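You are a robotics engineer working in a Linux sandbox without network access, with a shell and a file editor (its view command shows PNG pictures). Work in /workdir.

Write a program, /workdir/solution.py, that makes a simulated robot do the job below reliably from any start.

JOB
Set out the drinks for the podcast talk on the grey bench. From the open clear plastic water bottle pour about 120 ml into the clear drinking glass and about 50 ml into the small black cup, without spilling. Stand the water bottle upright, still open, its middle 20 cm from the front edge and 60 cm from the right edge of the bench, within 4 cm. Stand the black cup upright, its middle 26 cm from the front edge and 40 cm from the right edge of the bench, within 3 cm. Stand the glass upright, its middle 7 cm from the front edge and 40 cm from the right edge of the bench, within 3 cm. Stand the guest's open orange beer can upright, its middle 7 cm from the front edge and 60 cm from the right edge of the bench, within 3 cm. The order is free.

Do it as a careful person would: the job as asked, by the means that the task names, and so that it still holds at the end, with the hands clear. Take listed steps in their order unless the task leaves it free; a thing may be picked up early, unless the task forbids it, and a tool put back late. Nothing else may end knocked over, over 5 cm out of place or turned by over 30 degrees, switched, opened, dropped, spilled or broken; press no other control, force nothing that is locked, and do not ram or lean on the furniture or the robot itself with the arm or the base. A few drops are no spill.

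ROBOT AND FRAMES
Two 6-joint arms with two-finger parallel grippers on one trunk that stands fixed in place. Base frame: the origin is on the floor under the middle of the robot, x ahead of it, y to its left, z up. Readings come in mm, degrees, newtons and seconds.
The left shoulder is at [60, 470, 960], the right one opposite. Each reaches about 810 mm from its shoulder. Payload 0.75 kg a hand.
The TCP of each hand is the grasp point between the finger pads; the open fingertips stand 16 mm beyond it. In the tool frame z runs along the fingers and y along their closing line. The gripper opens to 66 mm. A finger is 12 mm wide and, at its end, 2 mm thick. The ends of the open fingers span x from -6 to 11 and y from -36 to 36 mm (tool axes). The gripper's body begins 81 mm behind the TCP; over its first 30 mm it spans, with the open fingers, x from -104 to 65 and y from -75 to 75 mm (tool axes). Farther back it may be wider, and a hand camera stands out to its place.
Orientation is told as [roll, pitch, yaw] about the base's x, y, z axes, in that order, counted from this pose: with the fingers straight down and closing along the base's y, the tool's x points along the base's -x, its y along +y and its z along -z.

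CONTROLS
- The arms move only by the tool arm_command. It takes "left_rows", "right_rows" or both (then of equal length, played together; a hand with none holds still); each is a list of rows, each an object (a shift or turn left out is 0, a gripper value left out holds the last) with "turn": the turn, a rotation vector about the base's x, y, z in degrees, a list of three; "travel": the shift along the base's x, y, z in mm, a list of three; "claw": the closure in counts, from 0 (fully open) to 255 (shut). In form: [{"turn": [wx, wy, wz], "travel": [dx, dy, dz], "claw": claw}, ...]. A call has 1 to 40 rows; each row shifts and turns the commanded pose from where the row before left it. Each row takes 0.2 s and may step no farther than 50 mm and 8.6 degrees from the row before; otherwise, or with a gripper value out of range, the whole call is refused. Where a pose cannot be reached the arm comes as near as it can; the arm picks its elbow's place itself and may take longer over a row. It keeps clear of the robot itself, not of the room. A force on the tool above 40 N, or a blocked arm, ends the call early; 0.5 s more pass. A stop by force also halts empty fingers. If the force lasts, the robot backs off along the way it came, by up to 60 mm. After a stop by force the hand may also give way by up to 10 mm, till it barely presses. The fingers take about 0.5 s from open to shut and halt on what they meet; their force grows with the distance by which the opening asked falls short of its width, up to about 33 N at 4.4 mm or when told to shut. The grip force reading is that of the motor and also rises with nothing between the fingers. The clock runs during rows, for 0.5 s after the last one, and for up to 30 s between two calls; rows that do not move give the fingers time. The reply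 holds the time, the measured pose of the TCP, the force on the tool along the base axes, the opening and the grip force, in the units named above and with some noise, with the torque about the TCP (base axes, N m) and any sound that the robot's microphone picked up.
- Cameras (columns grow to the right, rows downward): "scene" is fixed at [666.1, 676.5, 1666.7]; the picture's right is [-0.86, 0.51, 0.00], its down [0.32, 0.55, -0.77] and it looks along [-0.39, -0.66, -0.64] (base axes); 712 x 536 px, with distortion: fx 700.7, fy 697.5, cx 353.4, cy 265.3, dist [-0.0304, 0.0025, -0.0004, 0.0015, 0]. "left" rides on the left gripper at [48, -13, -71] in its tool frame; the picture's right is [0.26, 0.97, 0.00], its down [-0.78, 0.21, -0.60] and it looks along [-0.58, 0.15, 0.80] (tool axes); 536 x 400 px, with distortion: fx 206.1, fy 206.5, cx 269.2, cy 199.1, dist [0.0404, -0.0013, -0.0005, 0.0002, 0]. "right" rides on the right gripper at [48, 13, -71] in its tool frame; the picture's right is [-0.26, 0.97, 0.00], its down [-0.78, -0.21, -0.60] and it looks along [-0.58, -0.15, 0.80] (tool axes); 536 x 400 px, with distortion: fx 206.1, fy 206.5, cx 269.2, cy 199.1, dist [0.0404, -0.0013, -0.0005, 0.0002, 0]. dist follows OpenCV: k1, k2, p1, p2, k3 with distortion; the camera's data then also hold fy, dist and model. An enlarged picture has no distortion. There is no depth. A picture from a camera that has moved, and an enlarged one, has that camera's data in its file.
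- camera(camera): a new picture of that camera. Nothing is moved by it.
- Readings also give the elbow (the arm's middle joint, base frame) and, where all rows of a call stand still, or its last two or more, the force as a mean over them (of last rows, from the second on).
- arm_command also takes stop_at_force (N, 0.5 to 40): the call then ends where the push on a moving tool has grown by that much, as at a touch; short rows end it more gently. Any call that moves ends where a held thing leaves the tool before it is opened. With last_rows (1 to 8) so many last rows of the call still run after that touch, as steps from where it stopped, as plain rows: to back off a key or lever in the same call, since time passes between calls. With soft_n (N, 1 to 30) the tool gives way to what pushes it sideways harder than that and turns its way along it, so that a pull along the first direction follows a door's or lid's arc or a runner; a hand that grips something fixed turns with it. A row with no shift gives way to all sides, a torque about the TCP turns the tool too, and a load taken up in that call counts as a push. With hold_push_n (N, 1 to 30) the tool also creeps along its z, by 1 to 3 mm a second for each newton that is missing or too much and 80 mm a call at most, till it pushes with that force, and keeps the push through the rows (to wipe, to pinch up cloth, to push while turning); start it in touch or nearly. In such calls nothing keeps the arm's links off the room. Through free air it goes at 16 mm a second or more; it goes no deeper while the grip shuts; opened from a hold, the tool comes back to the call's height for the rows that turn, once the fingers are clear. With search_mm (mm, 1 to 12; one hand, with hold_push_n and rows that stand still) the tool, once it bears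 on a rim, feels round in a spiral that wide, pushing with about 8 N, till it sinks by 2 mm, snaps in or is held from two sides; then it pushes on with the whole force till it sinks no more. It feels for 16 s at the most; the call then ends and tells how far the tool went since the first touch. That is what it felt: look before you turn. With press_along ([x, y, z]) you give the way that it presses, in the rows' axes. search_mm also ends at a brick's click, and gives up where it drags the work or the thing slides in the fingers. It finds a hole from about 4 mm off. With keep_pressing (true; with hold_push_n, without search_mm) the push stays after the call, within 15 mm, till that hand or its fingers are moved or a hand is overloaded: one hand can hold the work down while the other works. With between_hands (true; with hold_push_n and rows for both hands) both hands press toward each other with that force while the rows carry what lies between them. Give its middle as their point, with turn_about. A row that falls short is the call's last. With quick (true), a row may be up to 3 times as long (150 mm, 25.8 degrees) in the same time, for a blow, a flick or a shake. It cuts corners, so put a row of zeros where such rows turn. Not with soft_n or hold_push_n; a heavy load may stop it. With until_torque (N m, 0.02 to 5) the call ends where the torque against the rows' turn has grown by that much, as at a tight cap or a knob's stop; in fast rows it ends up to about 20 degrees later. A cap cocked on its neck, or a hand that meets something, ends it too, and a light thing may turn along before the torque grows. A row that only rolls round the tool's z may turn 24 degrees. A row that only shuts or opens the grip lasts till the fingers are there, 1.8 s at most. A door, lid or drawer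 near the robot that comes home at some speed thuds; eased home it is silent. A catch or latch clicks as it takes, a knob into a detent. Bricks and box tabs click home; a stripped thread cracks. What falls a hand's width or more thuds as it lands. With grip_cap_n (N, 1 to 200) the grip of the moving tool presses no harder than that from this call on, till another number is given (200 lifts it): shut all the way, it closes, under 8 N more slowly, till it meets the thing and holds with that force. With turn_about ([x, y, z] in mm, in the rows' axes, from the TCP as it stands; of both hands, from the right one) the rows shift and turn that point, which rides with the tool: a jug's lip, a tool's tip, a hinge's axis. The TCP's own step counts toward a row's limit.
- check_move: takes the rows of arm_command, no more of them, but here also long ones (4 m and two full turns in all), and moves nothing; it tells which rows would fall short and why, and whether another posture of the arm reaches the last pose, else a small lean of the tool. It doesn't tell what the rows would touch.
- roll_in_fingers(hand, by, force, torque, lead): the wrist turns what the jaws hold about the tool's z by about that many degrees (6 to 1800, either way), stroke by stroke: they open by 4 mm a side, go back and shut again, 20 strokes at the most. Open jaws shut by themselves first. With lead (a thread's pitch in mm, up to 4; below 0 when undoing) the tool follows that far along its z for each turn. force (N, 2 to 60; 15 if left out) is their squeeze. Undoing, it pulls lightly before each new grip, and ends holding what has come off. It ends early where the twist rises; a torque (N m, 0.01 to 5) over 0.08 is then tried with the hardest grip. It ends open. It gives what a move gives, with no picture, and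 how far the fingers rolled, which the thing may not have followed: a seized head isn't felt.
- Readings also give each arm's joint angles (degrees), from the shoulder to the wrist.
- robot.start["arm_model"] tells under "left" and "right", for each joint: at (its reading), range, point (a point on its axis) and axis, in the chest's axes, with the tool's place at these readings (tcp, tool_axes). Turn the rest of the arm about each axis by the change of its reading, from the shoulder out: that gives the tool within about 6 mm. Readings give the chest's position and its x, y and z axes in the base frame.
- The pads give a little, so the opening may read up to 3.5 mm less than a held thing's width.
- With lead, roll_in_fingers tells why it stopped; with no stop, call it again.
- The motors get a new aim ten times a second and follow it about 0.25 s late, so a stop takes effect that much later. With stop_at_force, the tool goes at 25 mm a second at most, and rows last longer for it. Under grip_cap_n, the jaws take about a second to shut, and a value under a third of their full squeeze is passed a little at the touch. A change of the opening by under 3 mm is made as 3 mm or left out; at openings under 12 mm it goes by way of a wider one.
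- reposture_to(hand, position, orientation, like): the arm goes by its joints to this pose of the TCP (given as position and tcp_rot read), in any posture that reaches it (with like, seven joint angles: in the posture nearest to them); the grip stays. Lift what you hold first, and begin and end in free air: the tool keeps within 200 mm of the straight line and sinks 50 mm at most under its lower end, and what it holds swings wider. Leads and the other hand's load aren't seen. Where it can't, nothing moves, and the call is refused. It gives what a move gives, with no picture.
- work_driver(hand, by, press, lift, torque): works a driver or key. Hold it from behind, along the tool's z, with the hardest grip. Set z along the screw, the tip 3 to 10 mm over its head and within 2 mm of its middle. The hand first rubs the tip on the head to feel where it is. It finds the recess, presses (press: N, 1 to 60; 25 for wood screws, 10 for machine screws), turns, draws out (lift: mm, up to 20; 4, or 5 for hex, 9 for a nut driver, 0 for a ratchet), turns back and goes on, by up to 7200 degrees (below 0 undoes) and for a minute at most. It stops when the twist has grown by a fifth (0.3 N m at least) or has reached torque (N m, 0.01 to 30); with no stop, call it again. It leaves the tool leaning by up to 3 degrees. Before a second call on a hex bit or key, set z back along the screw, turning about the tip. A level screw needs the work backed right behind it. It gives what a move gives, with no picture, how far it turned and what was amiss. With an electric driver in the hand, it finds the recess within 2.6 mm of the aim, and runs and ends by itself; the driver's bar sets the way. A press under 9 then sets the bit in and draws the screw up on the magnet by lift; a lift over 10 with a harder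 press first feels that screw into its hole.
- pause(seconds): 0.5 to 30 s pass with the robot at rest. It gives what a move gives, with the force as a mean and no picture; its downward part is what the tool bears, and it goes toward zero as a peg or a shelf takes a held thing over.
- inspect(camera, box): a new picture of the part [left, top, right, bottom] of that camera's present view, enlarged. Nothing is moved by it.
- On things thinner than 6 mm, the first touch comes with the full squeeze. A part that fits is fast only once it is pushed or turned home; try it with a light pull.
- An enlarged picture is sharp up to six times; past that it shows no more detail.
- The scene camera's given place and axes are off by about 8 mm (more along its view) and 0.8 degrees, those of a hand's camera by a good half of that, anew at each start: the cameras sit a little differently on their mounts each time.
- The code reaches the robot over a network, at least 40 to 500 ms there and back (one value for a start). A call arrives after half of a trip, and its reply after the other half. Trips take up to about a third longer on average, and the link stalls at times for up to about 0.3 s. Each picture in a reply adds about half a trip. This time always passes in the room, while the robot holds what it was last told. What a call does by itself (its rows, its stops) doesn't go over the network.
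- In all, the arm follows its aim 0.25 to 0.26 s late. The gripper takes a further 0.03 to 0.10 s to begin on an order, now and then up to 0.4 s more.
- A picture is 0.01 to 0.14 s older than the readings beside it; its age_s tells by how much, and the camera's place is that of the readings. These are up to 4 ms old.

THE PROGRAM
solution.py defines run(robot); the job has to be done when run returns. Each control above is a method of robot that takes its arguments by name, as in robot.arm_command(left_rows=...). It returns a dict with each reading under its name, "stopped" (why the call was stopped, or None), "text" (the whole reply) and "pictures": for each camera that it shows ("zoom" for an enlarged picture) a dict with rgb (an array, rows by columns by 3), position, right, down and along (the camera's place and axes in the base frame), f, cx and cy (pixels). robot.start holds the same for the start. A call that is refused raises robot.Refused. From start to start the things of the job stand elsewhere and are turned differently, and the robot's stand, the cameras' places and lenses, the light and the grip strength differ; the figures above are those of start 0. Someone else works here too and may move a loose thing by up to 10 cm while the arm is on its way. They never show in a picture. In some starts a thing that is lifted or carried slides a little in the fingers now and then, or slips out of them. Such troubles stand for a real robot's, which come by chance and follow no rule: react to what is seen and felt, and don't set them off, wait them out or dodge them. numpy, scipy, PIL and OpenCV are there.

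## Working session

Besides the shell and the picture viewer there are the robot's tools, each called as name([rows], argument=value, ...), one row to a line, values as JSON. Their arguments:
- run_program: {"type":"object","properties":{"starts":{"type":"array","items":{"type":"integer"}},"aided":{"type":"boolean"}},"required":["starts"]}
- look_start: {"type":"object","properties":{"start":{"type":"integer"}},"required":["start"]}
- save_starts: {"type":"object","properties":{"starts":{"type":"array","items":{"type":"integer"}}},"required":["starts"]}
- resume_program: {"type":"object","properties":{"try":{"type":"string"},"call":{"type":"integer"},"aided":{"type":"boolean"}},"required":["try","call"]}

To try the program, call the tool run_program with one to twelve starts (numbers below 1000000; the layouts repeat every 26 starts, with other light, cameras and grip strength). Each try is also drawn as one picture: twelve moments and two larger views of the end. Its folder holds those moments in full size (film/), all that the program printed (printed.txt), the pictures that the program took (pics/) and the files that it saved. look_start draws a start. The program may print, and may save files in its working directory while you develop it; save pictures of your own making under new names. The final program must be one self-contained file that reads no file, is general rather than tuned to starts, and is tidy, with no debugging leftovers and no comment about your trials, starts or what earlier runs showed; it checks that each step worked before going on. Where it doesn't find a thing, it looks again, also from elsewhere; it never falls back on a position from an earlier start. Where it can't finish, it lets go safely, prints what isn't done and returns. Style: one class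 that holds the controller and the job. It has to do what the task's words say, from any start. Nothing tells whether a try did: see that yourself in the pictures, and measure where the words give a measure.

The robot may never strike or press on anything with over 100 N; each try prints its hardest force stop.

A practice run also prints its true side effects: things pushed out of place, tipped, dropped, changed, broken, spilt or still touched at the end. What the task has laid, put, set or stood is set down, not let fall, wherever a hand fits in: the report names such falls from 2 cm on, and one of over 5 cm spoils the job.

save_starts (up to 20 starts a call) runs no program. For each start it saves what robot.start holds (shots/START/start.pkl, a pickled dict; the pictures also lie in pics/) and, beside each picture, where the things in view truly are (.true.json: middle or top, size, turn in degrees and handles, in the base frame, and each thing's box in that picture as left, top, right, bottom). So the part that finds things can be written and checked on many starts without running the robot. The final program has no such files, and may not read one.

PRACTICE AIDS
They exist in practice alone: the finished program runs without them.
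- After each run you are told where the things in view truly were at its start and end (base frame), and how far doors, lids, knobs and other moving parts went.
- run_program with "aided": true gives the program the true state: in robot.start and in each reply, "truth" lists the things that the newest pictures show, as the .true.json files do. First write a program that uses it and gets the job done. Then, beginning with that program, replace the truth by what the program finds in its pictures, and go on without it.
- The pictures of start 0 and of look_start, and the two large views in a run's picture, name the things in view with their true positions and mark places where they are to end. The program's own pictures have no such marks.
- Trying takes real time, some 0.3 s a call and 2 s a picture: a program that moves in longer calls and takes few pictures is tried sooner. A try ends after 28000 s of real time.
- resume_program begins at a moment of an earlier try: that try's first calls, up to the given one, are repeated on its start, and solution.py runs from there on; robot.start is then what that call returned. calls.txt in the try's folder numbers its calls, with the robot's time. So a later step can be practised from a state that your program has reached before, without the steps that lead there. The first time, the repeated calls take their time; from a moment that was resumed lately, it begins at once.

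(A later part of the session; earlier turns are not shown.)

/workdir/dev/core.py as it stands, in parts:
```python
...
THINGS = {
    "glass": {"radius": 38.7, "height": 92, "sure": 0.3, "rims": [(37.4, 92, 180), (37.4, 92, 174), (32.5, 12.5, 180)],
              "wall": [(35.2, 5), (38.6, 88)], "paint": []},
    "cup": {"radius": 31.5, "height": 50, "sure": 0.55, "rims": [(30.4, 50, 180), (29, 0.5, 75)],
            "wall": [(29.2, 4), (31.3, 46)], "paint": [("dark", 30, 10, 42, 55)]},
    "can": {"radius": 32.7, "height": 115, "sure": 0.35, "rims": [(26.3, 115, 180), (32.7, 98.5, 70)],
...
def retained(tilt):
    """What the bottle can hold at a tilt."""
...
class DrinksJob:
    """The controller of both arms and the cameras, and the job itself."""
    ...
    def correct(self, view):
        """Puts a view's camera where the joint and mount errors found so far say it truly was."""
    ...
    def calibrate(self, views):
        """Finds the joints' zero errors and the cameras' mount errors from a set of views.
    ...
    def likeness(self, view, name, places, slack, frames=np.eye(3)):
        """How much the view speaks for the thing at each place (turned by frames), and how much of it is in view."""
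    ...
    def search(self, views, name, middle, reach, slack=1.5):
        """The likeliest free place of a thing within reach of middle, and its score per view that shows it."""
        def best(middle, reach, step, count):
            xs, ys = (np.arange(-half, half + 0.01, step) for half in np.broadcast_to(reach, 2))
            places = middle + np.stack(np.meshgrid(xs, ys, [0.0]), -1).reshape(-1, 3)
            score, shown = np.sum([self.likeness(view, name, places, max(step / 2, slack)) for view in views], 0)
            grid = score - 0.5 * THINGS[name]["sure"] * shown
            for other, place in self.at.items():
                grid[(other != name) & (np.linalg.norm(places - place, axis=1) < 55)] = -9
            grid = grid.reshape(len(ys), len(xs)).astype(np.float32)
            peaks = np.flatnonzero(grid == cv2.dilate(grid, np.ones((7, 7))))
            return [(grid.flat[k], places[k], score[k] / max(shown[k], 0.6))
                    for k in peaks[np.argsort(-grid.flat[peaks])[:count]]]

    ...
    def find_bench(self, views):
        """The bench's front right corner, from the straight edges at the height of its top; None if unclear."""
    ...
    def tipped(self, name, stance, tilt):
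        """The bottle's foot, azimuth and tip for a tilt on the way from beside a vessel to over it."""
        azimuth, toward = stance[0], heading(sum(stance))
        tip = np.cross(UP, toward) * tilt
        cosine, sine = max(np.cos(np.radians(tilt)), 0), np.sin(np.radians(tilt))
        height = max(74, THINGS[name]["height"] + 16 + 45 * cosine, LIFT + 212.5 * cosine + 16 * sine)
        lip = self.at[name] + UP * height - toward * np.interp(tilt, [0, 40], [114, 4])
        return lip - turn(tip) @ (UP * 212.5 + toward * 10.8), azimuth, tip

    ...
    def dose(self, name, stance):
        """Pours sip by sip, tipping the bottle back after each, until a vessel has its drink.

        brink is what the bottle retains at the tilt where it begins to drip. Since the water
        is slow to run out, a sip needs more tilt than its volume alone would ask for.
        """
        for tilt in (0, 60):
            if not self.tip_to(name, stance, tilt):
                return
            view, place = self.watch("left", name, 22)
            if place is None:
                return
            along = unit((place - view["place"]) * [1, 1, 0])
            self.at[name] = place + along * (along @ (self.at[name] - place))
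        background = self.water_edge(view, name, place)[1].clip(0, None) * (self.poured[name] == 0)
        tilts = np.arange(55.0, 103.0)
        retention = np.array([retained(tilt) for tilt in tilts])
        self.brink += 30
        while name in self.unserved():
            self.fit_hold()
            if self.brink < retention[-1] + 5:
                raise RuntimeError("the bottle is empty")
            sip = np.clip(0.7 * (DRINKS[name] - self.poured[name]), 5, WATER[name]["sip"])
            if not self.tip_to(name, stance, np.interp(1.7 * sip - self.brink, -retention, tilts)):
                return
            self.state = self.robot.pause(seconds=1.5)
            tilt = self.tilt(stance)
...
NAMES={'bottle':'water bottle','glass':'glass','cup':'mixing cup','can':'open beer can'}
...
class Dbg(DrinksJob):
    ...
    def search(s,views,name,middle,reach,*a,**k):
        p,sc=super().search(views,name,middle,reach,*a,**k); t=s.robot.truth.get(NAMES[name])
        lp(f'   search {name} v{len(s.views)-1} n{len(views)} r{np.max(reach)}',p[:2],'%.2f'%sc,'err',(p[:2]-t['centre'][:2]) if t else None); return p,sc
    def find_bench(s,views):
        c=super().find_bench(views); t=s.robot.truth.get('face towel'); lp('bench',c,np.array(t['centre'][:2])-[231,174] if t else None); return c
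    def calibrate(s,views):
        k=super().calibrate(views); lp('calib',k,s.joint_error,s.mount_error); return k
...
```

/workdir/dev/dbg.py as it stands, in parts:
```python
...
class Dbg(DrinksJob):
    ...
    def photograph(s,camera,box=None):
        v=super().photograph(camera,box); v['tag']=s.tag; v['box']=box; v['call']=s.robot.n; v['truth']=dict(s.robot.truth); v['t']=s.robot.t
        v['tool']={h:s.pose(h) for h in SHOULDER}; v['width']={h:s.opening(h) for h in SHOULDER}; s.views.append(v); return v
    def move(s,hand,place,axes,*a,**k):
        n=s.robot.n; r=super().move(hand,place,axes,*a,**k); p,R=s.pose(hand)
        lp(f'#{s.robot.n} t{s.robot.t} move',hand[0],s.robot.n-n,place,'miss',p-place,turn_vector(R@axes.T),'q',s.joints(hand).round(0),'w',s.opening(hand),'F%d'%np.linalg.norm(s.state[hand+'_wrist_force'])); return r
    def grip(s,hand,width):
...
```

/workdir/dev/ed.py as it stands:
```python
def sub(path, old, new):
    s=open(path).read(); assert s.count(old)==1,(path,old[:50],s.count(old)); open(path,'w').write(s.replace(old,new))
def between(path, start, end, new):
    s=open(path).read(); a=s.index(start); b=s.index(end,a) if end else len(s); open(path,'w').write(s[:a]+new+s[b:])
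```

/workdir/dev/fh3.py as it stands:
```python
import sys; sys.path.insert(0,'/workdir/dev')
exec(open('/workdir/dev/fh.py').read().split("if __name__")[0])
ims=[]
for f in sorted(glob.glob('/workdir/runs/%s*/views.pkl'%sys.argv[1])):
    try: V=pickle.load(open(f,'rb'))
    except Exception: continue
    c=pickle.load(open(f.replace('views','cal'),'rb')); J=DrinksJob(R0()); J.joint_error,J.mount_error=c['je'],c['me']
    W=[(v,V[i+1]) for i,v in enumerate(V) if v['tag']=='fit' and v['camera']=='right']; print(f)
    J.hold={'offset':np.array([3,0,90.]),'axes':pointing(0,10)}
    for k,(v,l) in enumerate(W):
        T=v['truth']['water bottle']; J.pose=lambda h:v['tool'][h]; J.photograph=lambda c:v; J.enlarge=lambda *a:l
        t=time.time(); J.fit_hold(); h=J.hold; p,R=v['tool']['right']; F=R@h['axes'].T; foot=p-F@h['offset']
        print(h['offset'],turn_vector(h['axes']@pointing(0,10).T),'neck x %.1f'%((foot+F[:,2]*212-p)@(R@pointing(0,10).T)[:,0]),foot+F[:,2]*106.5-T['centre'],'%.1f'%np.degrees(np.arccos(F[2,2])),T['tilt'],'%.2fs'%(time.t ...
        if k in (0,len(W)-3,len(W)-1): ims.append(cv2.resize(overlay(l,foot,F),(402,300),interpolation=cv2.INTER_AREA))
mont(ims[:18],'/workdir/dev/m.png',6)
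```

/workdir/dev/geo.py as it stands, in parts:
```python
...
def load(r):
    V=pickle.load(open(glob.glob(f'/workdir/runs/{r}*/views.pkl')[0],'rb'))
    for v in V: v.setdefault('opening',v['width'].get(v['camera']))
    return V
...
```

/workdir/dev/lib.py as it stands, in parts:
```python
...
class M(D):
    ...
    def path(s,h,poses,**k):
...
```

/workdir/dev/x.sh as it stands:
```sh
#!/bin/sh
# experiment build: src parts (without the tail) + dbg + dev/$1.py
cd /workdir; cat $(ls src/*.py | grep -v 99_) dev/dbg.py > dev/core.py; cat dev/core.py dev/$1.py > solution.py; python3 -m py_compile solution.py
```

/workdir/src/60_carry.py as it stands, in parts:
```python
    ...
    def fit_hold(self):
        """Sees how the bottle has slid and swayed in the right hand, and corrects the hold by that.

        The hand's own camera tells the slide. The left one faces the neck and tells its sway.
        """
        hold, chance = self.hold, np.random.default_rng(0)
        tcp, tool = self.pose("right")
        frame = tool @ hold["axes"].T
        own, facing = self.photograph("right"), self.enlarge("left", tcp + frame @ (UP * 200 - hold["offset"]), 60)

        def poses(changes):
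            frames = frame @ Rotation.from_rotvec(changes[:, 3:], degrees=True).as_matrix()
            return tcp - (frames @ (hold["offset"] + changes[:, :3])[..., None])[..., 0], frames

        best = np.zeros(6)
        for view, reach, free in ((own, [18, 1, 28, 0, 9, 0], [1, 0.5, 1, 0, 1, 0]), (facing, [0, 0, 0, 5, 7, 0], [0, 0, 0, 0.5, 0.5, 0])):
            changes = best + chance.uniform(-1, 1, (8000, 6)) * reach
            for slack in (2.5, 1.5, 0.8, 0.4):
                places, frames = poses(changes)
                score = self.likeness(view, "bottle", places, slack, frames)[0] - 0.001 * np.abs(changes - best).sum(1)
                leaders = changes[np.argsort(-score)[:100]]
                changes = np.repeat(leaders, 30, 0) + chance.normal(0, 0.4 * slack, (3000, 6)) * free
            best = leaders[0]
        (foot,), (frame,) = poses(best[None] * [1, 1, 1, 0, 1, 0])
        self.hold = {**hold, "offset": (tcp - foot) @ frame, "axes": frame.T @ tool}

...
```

View /workdir/dev/m.png

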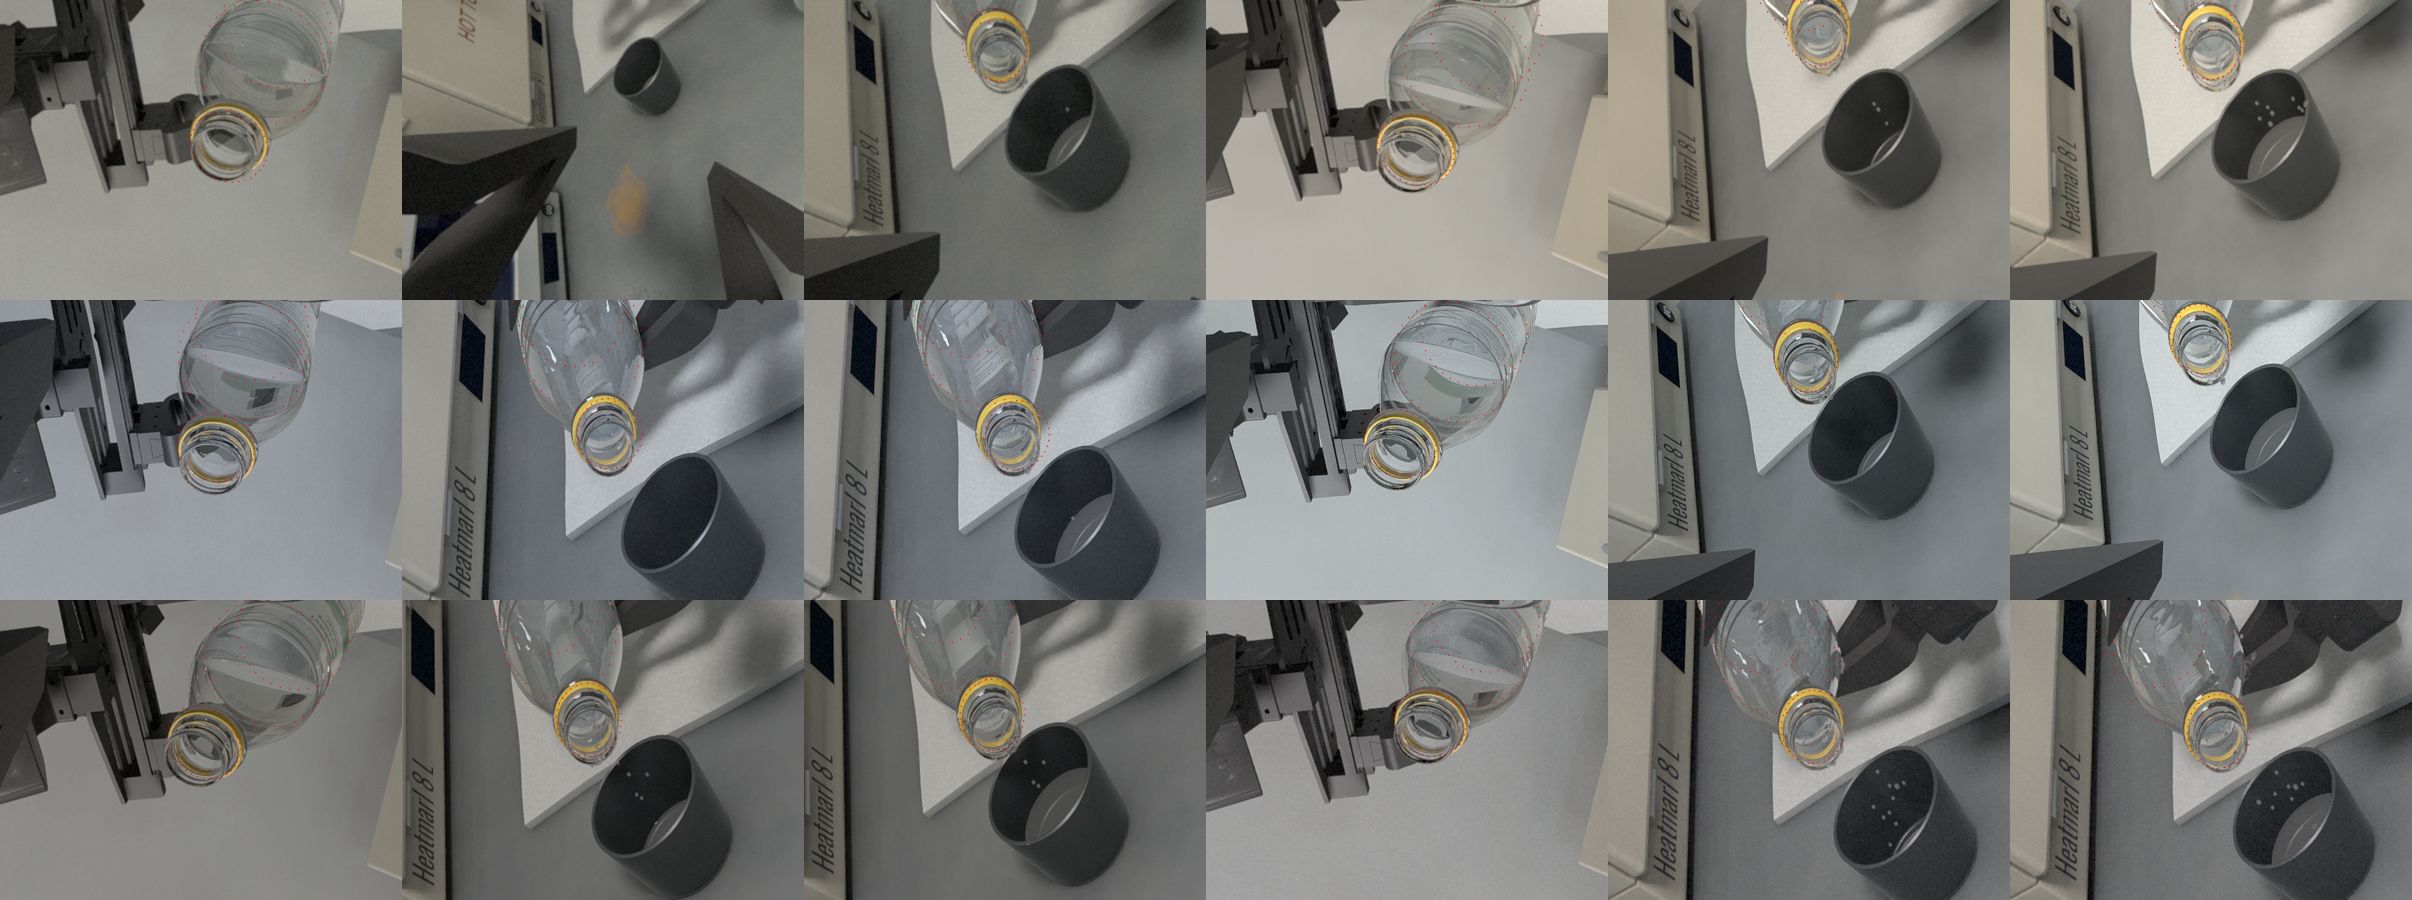

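```bash
cd /workdir; python3 - <<'E'
import sys; sys.path.insert(0,'dev')
from ed import *
between('src/60_carry.py','        best = np.zeros(6)\n','        (foot,), (frame,)', '''        best = np.zeros(6)
        for view, spread in ((own, np.array([6, 0.8, 10, 0, 3, 0])), (facing, np.array([0, 0, 0, 2, 3, 0]))):
            changes = best + chance.normal(size=(10000, 6)) * spread
            for slack in (2.0, 1.2, 0.7, 0.4):
                places, frames = poses(changes)
                score = self.likeness(view, "bottle", places, slack, frames)[0] - 0.002 * np.abs(changes - best).sum(1)
                leaders = changes[np.argsort(-score)[:150]]
                changes = np.repeat(leaders, 20, 0) + chance.normal(0, 0.4 * slack, (3000, 6)) * np.minimum(spread / 3, 1)
            if score.max() > 0.8 * THINGS["bottle"]["sure"]:
                best = leaders[0]
''')
E
sed -i 's/if k in (0,len(W)-3,len(W)-1):/if 0:/; s/^mont.*//' dev/fh3.py
sh dev/x.sh e18; python3 dev/fh3.py '03[34]' | cut -c1-90 | awk 'NR%1==0' | paste - - | column -t -s$'\t' | cut -c1-170
```

```text
bash: column: command not found
```

```bash
cd /workdir; python3 dev/fh3.py '03[34]' | sed 's/ [0-9.]*s$//; s/  */ /g; s/neck x/n/' | paste - - 
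```

```text
/workdir/runs/033_start50/views.pkl	[-9.1 0.1 81.8] [ 0. -1.2 -0. ] n 11.8 [-1.3 3.1 3.8] 59.9 60
[-9.6 0.4 82. ] [ 0. -0.9 -0. ] n 11.7 [-2.1 3.8 3.8] 63.6 64	[-9.7 0.6 81.9] [ 0. -0.8 -0. ] n 11.6 [-1.6 4.2 2.7] 72.5 72
[-9.6 0.3 82.1] [ 0. -1.1 -0. ] n 12.0 [-1.7 4.1 2.6] 75.8 76	[-10. 0.7 81.9] [ 0. -0.5 0. ] n 11.0 [-0.8 4.4 2.6] 78.3 78
[-10.2 0.7 81.8] [ 0. -0.8 0. ] n 11.9 [-1.4 4.4 2.5] 80.9 81	[-10.3 0.4 82. ] [ 0. -0.6 -0. ] n 11.7 [-1.1 4.4 2.1] 81.9 82
[-9.5 0.5 82.2] [ 0. -2.6 0. ] n 15.4 [-1. 4.3 2.2] 83.5 83	[-9.9 0.6 82. ] [ 0. -0.9 0. ] n 11.9 [-1.6 4. 1.8] 84.3 84
[-9.8 0.4 82.1] [ 0. 0. -0.] n 9.7 [0.7 2.8 4.5] 59.1 59	[-10. 0.5 81.9] [ 0. 0.4 -0. ] n 9.1 [0.2 3.3 3.4] 83.9 84
[-9.7 0.4 82.2] [ 0. 0.4 -0. ] n 8.7 [-0.3 3. 2.4] 84.9 85	/workdir/runs/033_start56/views.pkl
[-6.9 0.5 85.7] [-0. 3.1 -0. ] n -0.0 [5. 1.7 2.6] 59.0 60	[-7.6 2. 84.4] [-0. 3.3 0. ] n 0.2 [5.2 2.8 3.5] 62.6 63
[-7.2 1.1 85. ] [-0. 2.8 0. ] n 0.9 [4.6 2.7 2.5] 70.6 71	[-6.7 1. 85.1] [-0. 2.9 0. ] n 0.2 [4.3 2.5 2.2] 74.0 75
[-7.2 1. 84.8] [ 0. 3. -0.] n 0.4 [4.8 3.6 2.3] 77.8 78	[-7.1 1.4 85. ] [0. 3.2 0. ] n 0.1 [4.4 3.4 1.8] 78.1 79
[-6.5 1.4 85. ] [0. 2.6 0. ] n 0.9 [4.5 2.7 1.9] 79.9 81	[-6.1 0.9 85. ] [0. 2.5 0. ] n 0.6 [4.2 2.6 1.8] 80.6 81
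[-6.2 1.2 85.2] [0. 2.6 0. ] n 0.4 [3.7 3.1 2.3] 80.0 81	[-7.1 1.2 85.1] [0. 0.7 0. ] n 5.6 [6.9 1.7 3.1] 60.7 61
[-7.1 1.1 85. ] [0. 4.3 0. ] n -2.5 [5.6 3.2 2. ] 80.2 81	[-7.1 1.3 84.8] [0. 4.4 0. ] n -2.8 [6. 3.1 2.1] 81.7 83
[-7. 0.9 84.8] [0. 4.4 0. ] n -2.7 [6. 3. 2.1] 82.4 83	/workdir/runs/033_start67/views.pkl
[ 2.9 0.5 88. ] [-0. -1.9 -0. ] n 1.3 [-4.5 -1.6 0.4] 59.8 59	[ 5.9 -0.6 86.5] [-0. -3.3 -0. ] n 1.4 [-7.5 -2.2 0.3] 64.6 63
[ 3.5 1.7 85.2] [-0. -2.5 -0. ] n 2.0 [-5.8 -0.1 1.6] 73.8 72	[ 1.7 2. 85.1] [-0. -1.6 -0. ] n 1.8 [-4.9 1.2 1.7] 77.6 76
[ 1.5 2. 85. ] [ 0. -1.1 0. ] n 0.9 [-4.3 0.8 0.6] 80.8 80	[ 2.7 2. 86.7] [ 0. -1.4 0. ] n 0.4 [-5.1 -0.5 1.1] 83.0 82
[ 3.1 2.1 86.7] [ 0. -1.8 0. ] n 0.7 [-5. -0.9 1.1] 84.1 83	[ 3.3 2.2 87.3] [ 0. -2.5 0. ] n 2.0 [-4.8 -1.4 1. ] 85.4 84
[-3.6 1.5 85.4] [0. 2.2 0. ] n -1.2 [-0.6 2.4 -0.5] 63.6 63	[ 1.5 1.9 84.5] [0. 0.7 0. ] n -3.0 [-4.8 1.2 -0.9] 83.3 83
[ 1.5 2.1 84.8] [0. 0.8 0. ] n -3.3 [-4.7 0.9 -0.1] 84.5 84	[ 1.3 0.3 85. ] [0. 0.7 0. ] n -2.8 [-4.7 1.5 -1.6] 86.1 85
[ 0.8 0.1 84.6] [0. 1. 0.] n -3.0 [-4.5 1.8 -2.4] 87.4 87	/workdir/runs/034_start26/views.pkl
[ 1.7 0.5 90.3] [-0. 2.9 -0. ] n -7.7 [-1.8 0.2 -0.8] 59.2 59	[ 1.7 0.8 89.8] [-0. 2.9 -0. ] n -7.9 [-2.2 -0.6 -1. ] 63.3 64
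[ 1.4 0.9 88.9] [-0. 2.5 -0. ] n -6.7 [-2.5 1.6 -0.8] 72.1 72	[ 0.6 0.8 89. ] [-0. 3. -0.] n -7.1 [-2. 2.2 -1.4] 75.7 76
[ 1.5 0.4 91.7] [ 0. 2.6 -0. ] n -7.0 [-1.4 -0.4 -1.1] 79.3 79	[ 1.2 0.8 89.2] [ 0. 3.3 -0. ] n -8.2 [-1.6 2. -1.6] 81.5 82
[ 0.7 0.9 89.3] [ 0. 2.9 -0. ] n -6.8 [-2. 2.2 -1. ] 83.1 83	[ 0.9 0.3 89.2] [ 0. 3.1 -0. ] n -7.5 [-1.6 2.5 -1.1] 83.9 84
[ 0.8 0.8 89.1] [ 0. 3.5 -0. ] n -8.4 [-2. 1.7 -1.5] 85.1 86	[ 2.2 0.1 91.5] [ 0. 3.6 -0. ] n -9.7 [-1.8 -0.3 -2.8] 60.7 61
[ 0.6 0.7 89.2] [ 0. 4.8 -0. ] n -10.9 [-1. 2.1 -2.6] 83.9 85	[ 2.2 0.2 91.7] [ 0. 3.8 -0. ] n -10.2 [-1.7 -1. -2.7] 85.7 86
[-3.6 -0.8 91.8] [ 0. 6.1 -0. ] n -9.1 [ 2.8 0.7 -1.5] 87.0 88	[ 1.5 0.5 91.3] [ 0. 4. -0.] n -9.9 [-1. 0.1 -3.4] 87.5 88
/workdir/runs/034_start28/views.pkl	[-6.4 0.2 83.4] [0. 1.2 0. ] n 3.7 [3.4 3.7 1.9] 59.5 59
[-3.4 2.2 83.8] [-0. 0.4 -0. ] n 2.5 [1.4 1.6 0.1] 63.3 63	[-5.5 0.5 83.8] [-0. 1. -0.] n 3.3 [3.5 3.1 1.9] 71.5 71
[-5.1 -0.2 83.5] [-0. 0.7 -0. ] n 3.5 [2.9 3.8 1.7] 76.8 76	[-4.9 0. 83.9] [-0. 0.6 -0. ] n 3.5 [2.7 3.1 1.7] 78.7 78
[-5.5 -0.3 84. ] [-0. 0.5 -0. ] n 4.4 [2.9 3.6 1.8] 80.5 80	[-5.7 0.1 83.7] [-0. 0.6 -0. ] n 4.4 [3.2 3.7 1.5] 82.1 82
[-5.1 0.3 84.1] [0. 0.3 0. ] n 4.3 [2.4 3.5 1.5] 82.9 83	[-5.5 0.1 83.7] [-0. 0.6 -0. ] n 4.1 [3.2 3.6 1.3] 82.8 82
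[-9. 0.1 84.5] [-0. 7. -0.] n -6.6 [2.7 3.4 3.7] 58.7 60	[-8.9 -0.3 84.5] [-0. 1.9 -0. ] n 4.5 [4.7 3.8 1.2] 82.6 83
[-8.9 0.4 84.3] [-0. 2.1 -0. ] n 4.3 [4.8 3.9 1.2] 84.2 85	[-8.9 -0.4 84.2] [-0. 2.1 -0. ] n 4.2 [3.9 4.3 1.1] 84.9 85
/workdir/runs/034_start29/views.pkl	[ 1.6 0.7 105.1] [ 0. -0.6 0. ] n -0.4 [-1.3 -0.5 2. ] 59.7 60
[ 1.9 1.9 105. ] [ 0. -0.6 0. ] n -0.8 [-1.6 -0.7 2.6] 62.8 63	[ 1.4 2. 105.1] [ 0. -0.8 0. ] n 0.2 [-1.3 0.5 2.1] 72.7 73
[ 1.6 1.4 105. ] [ 0. -0.3 0. ] n -1.0 [-1.8 -0.2 2.4] 75.8 76	[ 0.8 1.8 104.4] [0. 0.2 0. ] n -1.3 [-1.1 1.1 2.4] 78.7 79
[ 0.9 1.8 104.8] [ 0. -0.4 0. ] n -0.1 [-1.9 1.3 1.8] 80.3 80	[ 0.7 0.6 105.6] [ 0. -0.1 0. ] n -0.5 [-1.3 0.2 1.7] 81.5 81
[ 0.9 1.4 104.9] [ 0. -0.1 0. ] n -0.8 [-1.5 0.7 2.2] 81.4 81	[ 1.2 1.7 104.6] [ 0. -0. 0.] n -1.1 [-1.5 0.8 2.1] 81.7 82
[ 4.4 1.3 105.3] [0. 4. 0.] n -11.8 [-1.5 -0.1 2.4] 59.6 60	[ 4.7 2.3 105. ] [0. 3.5 0. ] n -11.2 [-1. -0. 1.6] 82.7 83
[-1.9 3.4 98.2] [0. 8. 0.] n -14.0 [1.4 8.7 2. ] 83.6 85	[-2.1 3.4 98.1] [0. 8.2 0. ] n -14.2 [1.6 9.2 2. ] 82.9 84
```

```bash
cd /workdir; python3 - <<'E'
import sys; sys.path.insert(0,'dev')
from ed import *
sub('src/70_pour.py','np.interp(tilt, [0, 40], [114, 4])','np.interp(tilt, [0, 40], [114, -2])')
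sub('src/70_pour.py','''        for tilt in (0, 60):
''','''        tilts = np.arange(55.0, 103.0)
        retention = np.array([retained(tilt) for tilt in tilts])
        for tilt in (0, np.interp(-90 - self.brink, -retention, tilts)):
''')
sub('src/70_pour.py','''        tilts = np.arange(55.0, 103.0)
        retention = np.array([retained(tilt) for tilt in tilts])
        self.brink += 30
''','''        self.brink += 30
''')
E
sh dev/x.sh e18; cat > dev/mem.py <<'E'
import sys,resource,time,pickle; sys.path.insert(0,'/workdir/dev')
from core import *
def rss(t): print(t,resource.getrusage(0).ru_maxrss//1024,'MB','cpu %.1f'%time.process_time(),flush=True)
class R0: start={}
rss('import')
V=pickle.load(open('/workdir/runs/034_start26/views.pkl','rb'))[:18]; rss('load')
J=DrinksJob(R0()); print(J.calibrate(V)); rss('cal'); J.corner=J.find_bench(V); rss('bench')
for n in ("can","cup","bottle","glass"):
    p,s=J.search(V,n,J.corner+[210,650,0],(200,400)); J.at[n]=p; print(n,p,s); rss(n)
E
python3 dev/mem.py; ls -la runs/034_start26/ | head -20; cat runs/034_start27/printed.txt | tail -5; ls runs/034_start27
```

```text
import 77 MB cpu 0.5
load 156 MB cpu 0.6
1028
cal 187 MB cpu 6.7
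bench 187 MB cpu 7.4
can [332.2 281.8 915. ] 0.6802683695247019
can 379 MB cpu 11.8
cup [382.6 -20.8 915. ] 1.0883325976931826
cup 398 MB cpu 15.8
bottle [567.8  55.2 915. ] 0.5122960314026345
bottle 398 MB cpu 20.6
glass [ 504.  -101.4  915. ] 0.49706269245028367
glass 523 MB cpu 26.5
total 79936
drwxr-xr-x  4 agent agent     4096 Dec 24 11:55 .
drwxr-xr-x 52 agent agent     4096 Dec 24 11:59 ..
-rw-r--r--  1 agent agent      948 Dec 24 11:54 cal.pkl
-rw-r--r--  1 agent agent     6497 Jan  1  1970 calls.txt
drwxr-xr-x  2 agent agent     4096 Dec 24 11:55 film
-rw-r--r--  1 agent agent  1124967 Jan  1  1970 film.png
-rw-r--r--  1 agent agent    25004 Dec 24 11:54 log.txt
drwxr-xr-x  2 agent agent    12288 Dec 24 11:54 pics
-rw-r--r--  1 agent agent      153 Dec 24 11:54 printed.txt
-rw-r--r--  1 agent agent    72928 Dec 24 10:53 solution.py
-rw-r--r--  1 agent agent 80578546 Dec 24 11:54 views.pkl
pics
printed.txt
solution.py
```

```bash
cd /workdir; python3 - <<'E'
import sys; sys.path.insert(0,'dev')
from ed import *
sub('src/40_find.py','''            score, shown = np.sum([self.likeness(view, name, places, max(step / 2, slack)) for view in views], 0)
''','''            score, shown = np.hstack([np.sum([self.likeness(view, name, part, max(step / 2, slack)) for view in views], 0)
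                                      for part in np.array_split(places, len(places) // 2000 + 1)])
''')
E
sh dev/x.sh e18; python3 dev/mem.py; cat > dev/tf4.py <<'E'
import sys,time,pickle,glob; sys.path.insert(0,'/workdir/dev')
from core import *
class R0: start={}
for f in sorted(glob.glob('/workdir/runs/%s*/views.pkl'%sys.argv[1])):
    try: V=pickle.load(open(f,'rb'))[:18]
    except Exception: continue
    if V[0]['tag']!='survey': continue
    c=pickle.load(open(f.replace('views','cal'),'rb')); J=DrinksJob(R0()); J.joint_error,J.mount_error=c['je'],c['me']
    for v in V: J.correct(v)
    J.corner=J.find_bench(V); out=[]
    for n in ("can","cup","bottle","glass"):
        p,s=J.search(V,n,J.corner+[210,650,0],(200,400)); J.at[n]=p; out+=[n,(p[:2]-V[-1]['truth'][NAMES[n]]['centre'][:2]).round(),'%.2f'%s]
    print(f.split('/')[-2],*out,flush=True)
E
python3 dev/tf4.py '03[34]' & python3 dev/tf4.py '02[18]'; wait
```

```text
import 77 MB cpu 0.4
load 156 MB cpu 0.5
1028
cal 187 MB cpu 6.0
bench 187 MB cpu 6.6
can [332.2 281.8 915. ] 0.6802683695247019
can 296 MB cpu 10.8
cup [382.6 -20.8 915. ] 1.0883325976931826
cup 296 MB cpu 14.2
bottle [567.8  55.2 915. ] 0.5122960314026345
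bottle 327 MB cpu 18.6
glass [ 504.  -101.4  915. ] 0.49706269245028367
glass 327 MB cpu 23.6
021_start30 can [1. 2.] 0.57 cup [ 5. -1.] 1.02 bottle [ 7. -1.] 0.42 glass [ 6. -1.] 0.48
033_start50 can [-0.  2.] 0.68 cup [-0.  1.] 1.02 bottle [1. 1.] 0.42 glass [0. 1.] 0.47
021_start41 can [-1. -0.] 0.67 cup [-3. -1.] 1.01 bottle [-3. -1.] 0.54 glass [-5. -2.] 0.30
033_start56 can [0. 1.] 0.61 cup [ 4. -0.] 0.95 bottle [ 4. -1.] 0.43 glass [4. 0.] 0.47
033_start67 can [-1.  0.] 0.65 cup [-3. -2.] 0.94 bottle [-3. -2.] 0.58 glass [-5. -3.] 0.39
028_start32 can [-3. -0.] 0.57 cup [-3.  1.] 0.99 bottle [-3.  2.] 0.53 glass [-3.  2.] 0.46
034_start26 can [-3.  3.] 0.68 cup [-4.  1.] 1.12 bottle [-4.  2.] 0.53 glass [-4. -1.] 0.53
028_start56 can [-1.  2.] 0.65 cup [2. 1.] 0.95 bottle [4. 0.] 0.41 glass [3. 2.] 0.47
034_start28 can [3. 2.] 0.78 cup [4. 1.] 0.99 bottle [4. 2.] 0.44 glass [4. 1.] 0.42
034_start29 can [ 0. -0.] 0.77 cup [ 0. -2.] 1.00 bottle [ 0. -1.] 0.48 glass [-1. -2.] 0.42
```

```bash
cd /workdir; python3 - <<'E'
import sys; sys.path.insert(0,'dev')
from ed import *
sub('dev/dbg.py',"s.views.append(v); return v","""s.views.append(v)
        for o in s.views[:-(30 if s.tag=='survey' and len(s.views)<20 else 4)]:
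            for k in [k for k in o if not isinstance(k,str) or k=='colours']: del o[k]
        return v""")
E
sh dev/x.sh e18
```

```text
(no output)
```

run_program(starts=[53,57,58,59], aided=true)

```text
start 53: the program ran to its end; ended at 571 s after 356 calls; force stops 0; side effects: none; picture: runs/036_start53/film.png
truly, at the start (base frame, mm): water bottle middle [544.0, -47.0, 1021.0], turned -151.0 degrees; glass middle [606.0, -264.0, 961.0], turned -96.0 degrees; mixing cup middle [331.0, -169.0, 940.0], turned 69.0 degrees; work bench top [660.0, 200.0, 915.0], turned -90.0 degrees; open beer can middle [459.0, 155.0, 972.0], turned -23.0 degrees; green spray bottle trigger middle [678.0, 424.0, 1105.0], turned to -0.0 degrees (shut 0.0, open 20.0); green spray bottle middle [648.0, 413.0, 1032.0], turned -160.0 degrees; foam windscreen middle [650.0, 695.0, 1126.0], turned -90.0 degrees; desk microphone middle [650.0, 695.0, 1022.0], turned -90.0 degrees; cutting comb middle [665.0, 550.0, 917.0], turned 0.0 degrees
truly, at the end (base frame, mm): water bottle middle [494.0, -94.0, 1021.0], turned -140.0 degrees; glass middle [365.0, -302.0, 961.0], turned -81.0 degrees; mixing cup middle [551.0, -295.0, 940.0], turned 50.0 degrees; work bench top [660.0, 200.0, 915.0], turned -90.0 degrees; open beer can middle [364.0, -103.0, 972.0], turned -47.0 degrees; face towel middle [521.0, -526.0, 918.0], its own corners [[366.0, -367.0, 918.0], [363.0, -670.0, 921.0], [667.0, -678.0, 918.0], [669.0, -376.0, 918.0]], 100% lying open
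truly, parts that move: green spray bottle trigger turns from 0 (shut) to 20 (open) degrees: -0 at the start, -0 to -0 on the way, -0 at the end; towel warmer door turns from 0 (shut) to 88 (open) degrees: -0 at the start, -0 to -0 on the way, -0 at the end; UV steriliser door turns from 0 (shut) to 88 (open) degrees: -0 at the start, -0 to -0 on the way, -0 at the end; UV steriliser power key slides from 0 (shut) to 2 (open) mm: -0 at the start, -0 to -0 on the way, -0 at the end; hair dryer switch slides from 0 (shut) to 12 (open) mm: 0 at the start, 0 to 0 on the way, 0 at the end; stock cabinet top drawer slides from 0 (shut) to 430 (open) mm: 0 at the start, 0 to 0 on the way, 0 at the end; towel warmer power key slides from 0 (shut) to 2 (open) mm: -0 at the start, -0 to -0 on the way, -0 at the end
Done: 123 ml in the glass, 47 ml in the cup.
{'glass': array([ 7., -1.]), 'cup': array([2., 5.]), 'bottle': array([5., 6.]), 'can': array([ 5., -2.])}

start 57: the program ran to its end; ended at 584 s after 326 calls; force stops 0; side effects: none; picture: runs/036_start57/film.png
truly, at the start (base frame, mm): water bottle middle [526.0, -39.0, 1021.0], turned -171.0 degrees; glass middle [559.0, -173.0, 961.0], turned 91.0 degrees; mixing cup middle [436.0, -202.0, 940.0], turned 159.0 degrees; open beer can middle [327.0, 229.0, 972.0], turned 6.0 degrees; green spray bottle trigger middle [678.0, 524.0, 1105.0], turned to -0.0 degrees (shut 0.0, open 20.0); green spray bottle middle [648.0, 513.0, 1032.0], turned -160.0 degrees; hair dryer middle [667.0, 318.0, 942.0], turned -90.0 degrees; face towel middle [521.0, -426.0, 918.0], its own corners [[366.0, -267.0, 918.0], [363.0, -570.0, 921.0], [667.0, -578.0, 918.0], [669.0, -276.0, 918.0]], 100%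 lying open
truly, at the end (base frame, mm): water bottle middle [481.0, 0.0, 1021.0], turned -154.0 degrees; glass middle [354.0, -197.0, 961.0], turned 106.0 degrees; mixing cup middle [543.0, -197.0, 940.0], turned -169.0 degrees; open beer can middle [362.0, 2.0, 972.0], turned -8.0 degrees; lid middle [550.0, 130.0, 921.0], turned -90.0 degrees; face towel middle [521.0, -426.0, 918.0], its own corners [[366.0, -267.0, 918.0], [363.0, -570.0, 921.0], [667.0, -578.0, 918.0], [669.0, -276.0, 918.0]], 100% lying open
truly, parts that move: green spray bottle trigger turns from 0 (shut) to 20 (open) degrees: -0 at the start, -0 to -0 on the way, -0 at the end; towel warmer door turns from 0 (shut) to 88 (open) degrees: -0 at the start, -0 to -0 on the way, -0 at the end; stock cabinet top drawer slides from 0 (shut) to 430 (open) mm: 0 at the start, 0 to 0 on the way, 0 at the end; UV steriliser power key slides from 0 (shut) to 2 (open) mm: -0 at the start, -0 to -0 on the way, -0 at the end; UV steriliser door turns from 0 (shut) to 88 (open) degrees: -0 at the start, -0 to -0 on the way, -0 at the end; towel warmer power key slides from 0 (shut) to 2 (open) mm: -0 at the start, -0 to -0 on the way, -0 at the end; hair dryer switch slides from 0 (shut) to 12 (open) mm: 0 at the start, 0 to 0 on the way, 0 at the end
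Done: 120 ml in the glass, 51 ml in the cup.
{'glass': array([-4.,  2.]), 'cup': array([-6., -0.]), 'bottle': array([-9., -4.]), 'can': array([3., 0.])}

start 58: the program ran to its end; ended at 150 s after 107 calls; force stops 0; side effects: none; picture: runs/036_start58/film.png
truly, at the start (base frame, mm): water bottle middle [572.0, -99.0, 1021.0], turned 20.0 degrees; glass middle [551.0, -244.0, 961.0], turned -179.0 degrees; mixing cup middle [418.0, -251.0, 940.0], turned -95.0 degrees; open beer can middle [342.0, 142.0, 972.0], turned -87.0 degrees; green spray bottle trigger middle [628.0, 474.0, 1105.0], turned to -0.0 degrees (shut 0.0, open 20.0); green spray bottle middle [598.0, 463.0, 1032.0], turned -160.0 degrees; face towel middle [471.0, -476.0, 918.0], its own corners [[316.0, -317.0, 918.0], [313.0, -620.0, 921.0], [617.0, -628.0, 918.0], [619.0, -326.0, 918.0]], 100% lying open; foam windscreen middle [600.0, 745.0, 1126.0], turned -90.0 degrees; hair dryer middle [617.0, 268.0, 942.0], turned -90.0 degrees; cutting comb middle [615.0, 600.0, 917.0], turned 0.0 degrees; neck brush middle [700.0, 525.0, 980.0], turned -90.0 degrees; desk microphone middle [600.0, 745.0, 1022.0], turned -90.0 degrees; hair dryer switch middle [612.0, 227.0, 968.0], slid to 0.0 (shut 0.0, open 12.0)
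truly, at the end (base frame, mm): water bottle middle [572.0, -99.0, 1021.0], turned 20.0 degrees; glass middle [621.0, -232.0, 961.0], turned 179.0 degrees; mixing cup middle [500.0, -249.0, 940.0], turned -100.0 degrees; open beer can middle [342.0, 142.0, 972.0], turned -87.0 degrees; lid middle [500.0, 80.0, 921.0], turned -90.0 degrees; face towel middle [471.0, -476.0, 918.0], its own corners [[316.0, -317.0, 918.0], [313.0, -620.0, 921.0], [617.0, -628.0, 918.0], [619.0, -326.0, 918.0]], 100% lying open
truly, parts that move: green spray bottle trigger turns from 0 (shut) to 20 (open) degrees: -0 at the start, -0 to -0 on the way, -0 at the end; hair dryer switch slides from 0 (shut) to 12 (open) mm: 0 at the start, 0 to 0 on the way, 0 at the end; towel warmer door turns from 0 (shut) to 88 (open) degrees: -0 at the start, -0 to -0 on the way, -0 at the end; towel warmer power key slides from 0 (shut) to 2 (open) mm: -0 at the start, -0 to -0 on the way, -0 at the end; UV steriliser power key slides from 0 (shut) to 2 (open) mm: -0 at the start, -0 to -0 on the way, -0 at the end; UV steriliser door turns from 0 (shut) to 88 (open) degrees: -0 at the start, -0 to -0 on the way, -0 at the end; stock cabinet top drawer slides from 0 (shut) to 430 (open) mm: 0 at the start, 0 to 0 on the way, 0 at the end
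Interrupted: the glass can't be placed.
Interrupted: the glass can't be placed.
Interrupted: the glass can't be placed.
Interrupted: the glass can't be placed.
Not done: the glass has 0 of its 120 ml; the cup has 0 of its 50 ml; the glass isn't on its place; the can isn't on its place; the bottle isn't on its place.
{'can': array([ 32., 190.]), 'bottle': array([131., -51.]), 'glass': array([309.,  17.]), 'cup': array([-0., -1.])}

start 59: the program ran to its end; ended at 882 s after 751 calls; force stops 1, the hardest at 40 N; side effects: none; picture: runs/036_start59/film.png
truly, at the start (base frame, mm): water bottle middle [640.0, -89.0, 1021.0], turned 173.0 degrees; glass middle [600.0, -244.0, 961.0], turned -31.0 degrees; mixing cup middle [449.0, -251.0, 940.0], turned 10.0 degrees; open beer can middle [401.0, 237.0, 972.0], turned -66.0 degrees; green spray bottle middle [698.0, 463.0, 1032.0], turned -160.0 degrees; green spray bottle trigger middle [728.0, 474.0, 1105.0], turned to -0.0 degrees (shut 0.0, open 20.0)
truly, at the end (base frame, mm): water bottle middle [670.0, -354.0, 1025.0], turned -123.0 degrees; glass middle [413.0, -253.0, 961.0], turned -18.0 degrees; mixing cup middle [601.0, -248.0, 940.0], turned 20.0 degrees; open beer can middle [401.0, 237.0, 972.0], turned -66.0 degrees; face towel middle [571.0, -476.0, 918.0], its own corners [[416.0, -317.0, 918.0], [413.0, -620.0, 921.0], [717.0, -628.0, 918.0], [719.0, -326.0, 918.0]], 100% lying open
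truly, parts that move: green spray bottle trigger turns from 0 (shut) to 20 (open) degrees: -0 at the start, -0 to -0 on the way, -0 at the end; towel warmer door turns from 0 (shut) to 88 (open) degrees: -0 at the start, -0 to -0 on the way, -0 at the end; UV steriliser door turns from 0 (shut) to 88 (open) degrees: -0 at the start, -0 to -0 on the way, -0 at the end; UV steriliser power key slides from 0 (shut) to 2 (open) mm: -0 at the start, -0 to -0 on the way, -0 at the end; hair dryer switch slides from 0 (shut) to 12 (open) mm: 0 at the start, 0 to 0 on the way, 0 at the end; stock cabinet top drawer slides from 0 (shut) to 430 (open) mm: 0 at the start, 0 to 0 on the way, 0 at the end; towel warmer power key slides from 0 (shut) to 2 (open) mm: -0 at the start, -0 to -0 on the way, -0 at the end
Interrupted: there is no room to pour into the cup.
Interrupted: the bottle can't be placed.
Interrupted: the bottle can't be placed.
Interrupted: the bottle can't be placed.
Not done: the can isn't on its place; the bottle isn't on its place.
{'can': array([ -8., 291.]), 'glass': array([ 1., -3.]), 'cup': array([2., 2.]), 'bottle': array([ 128., -305.])}
```

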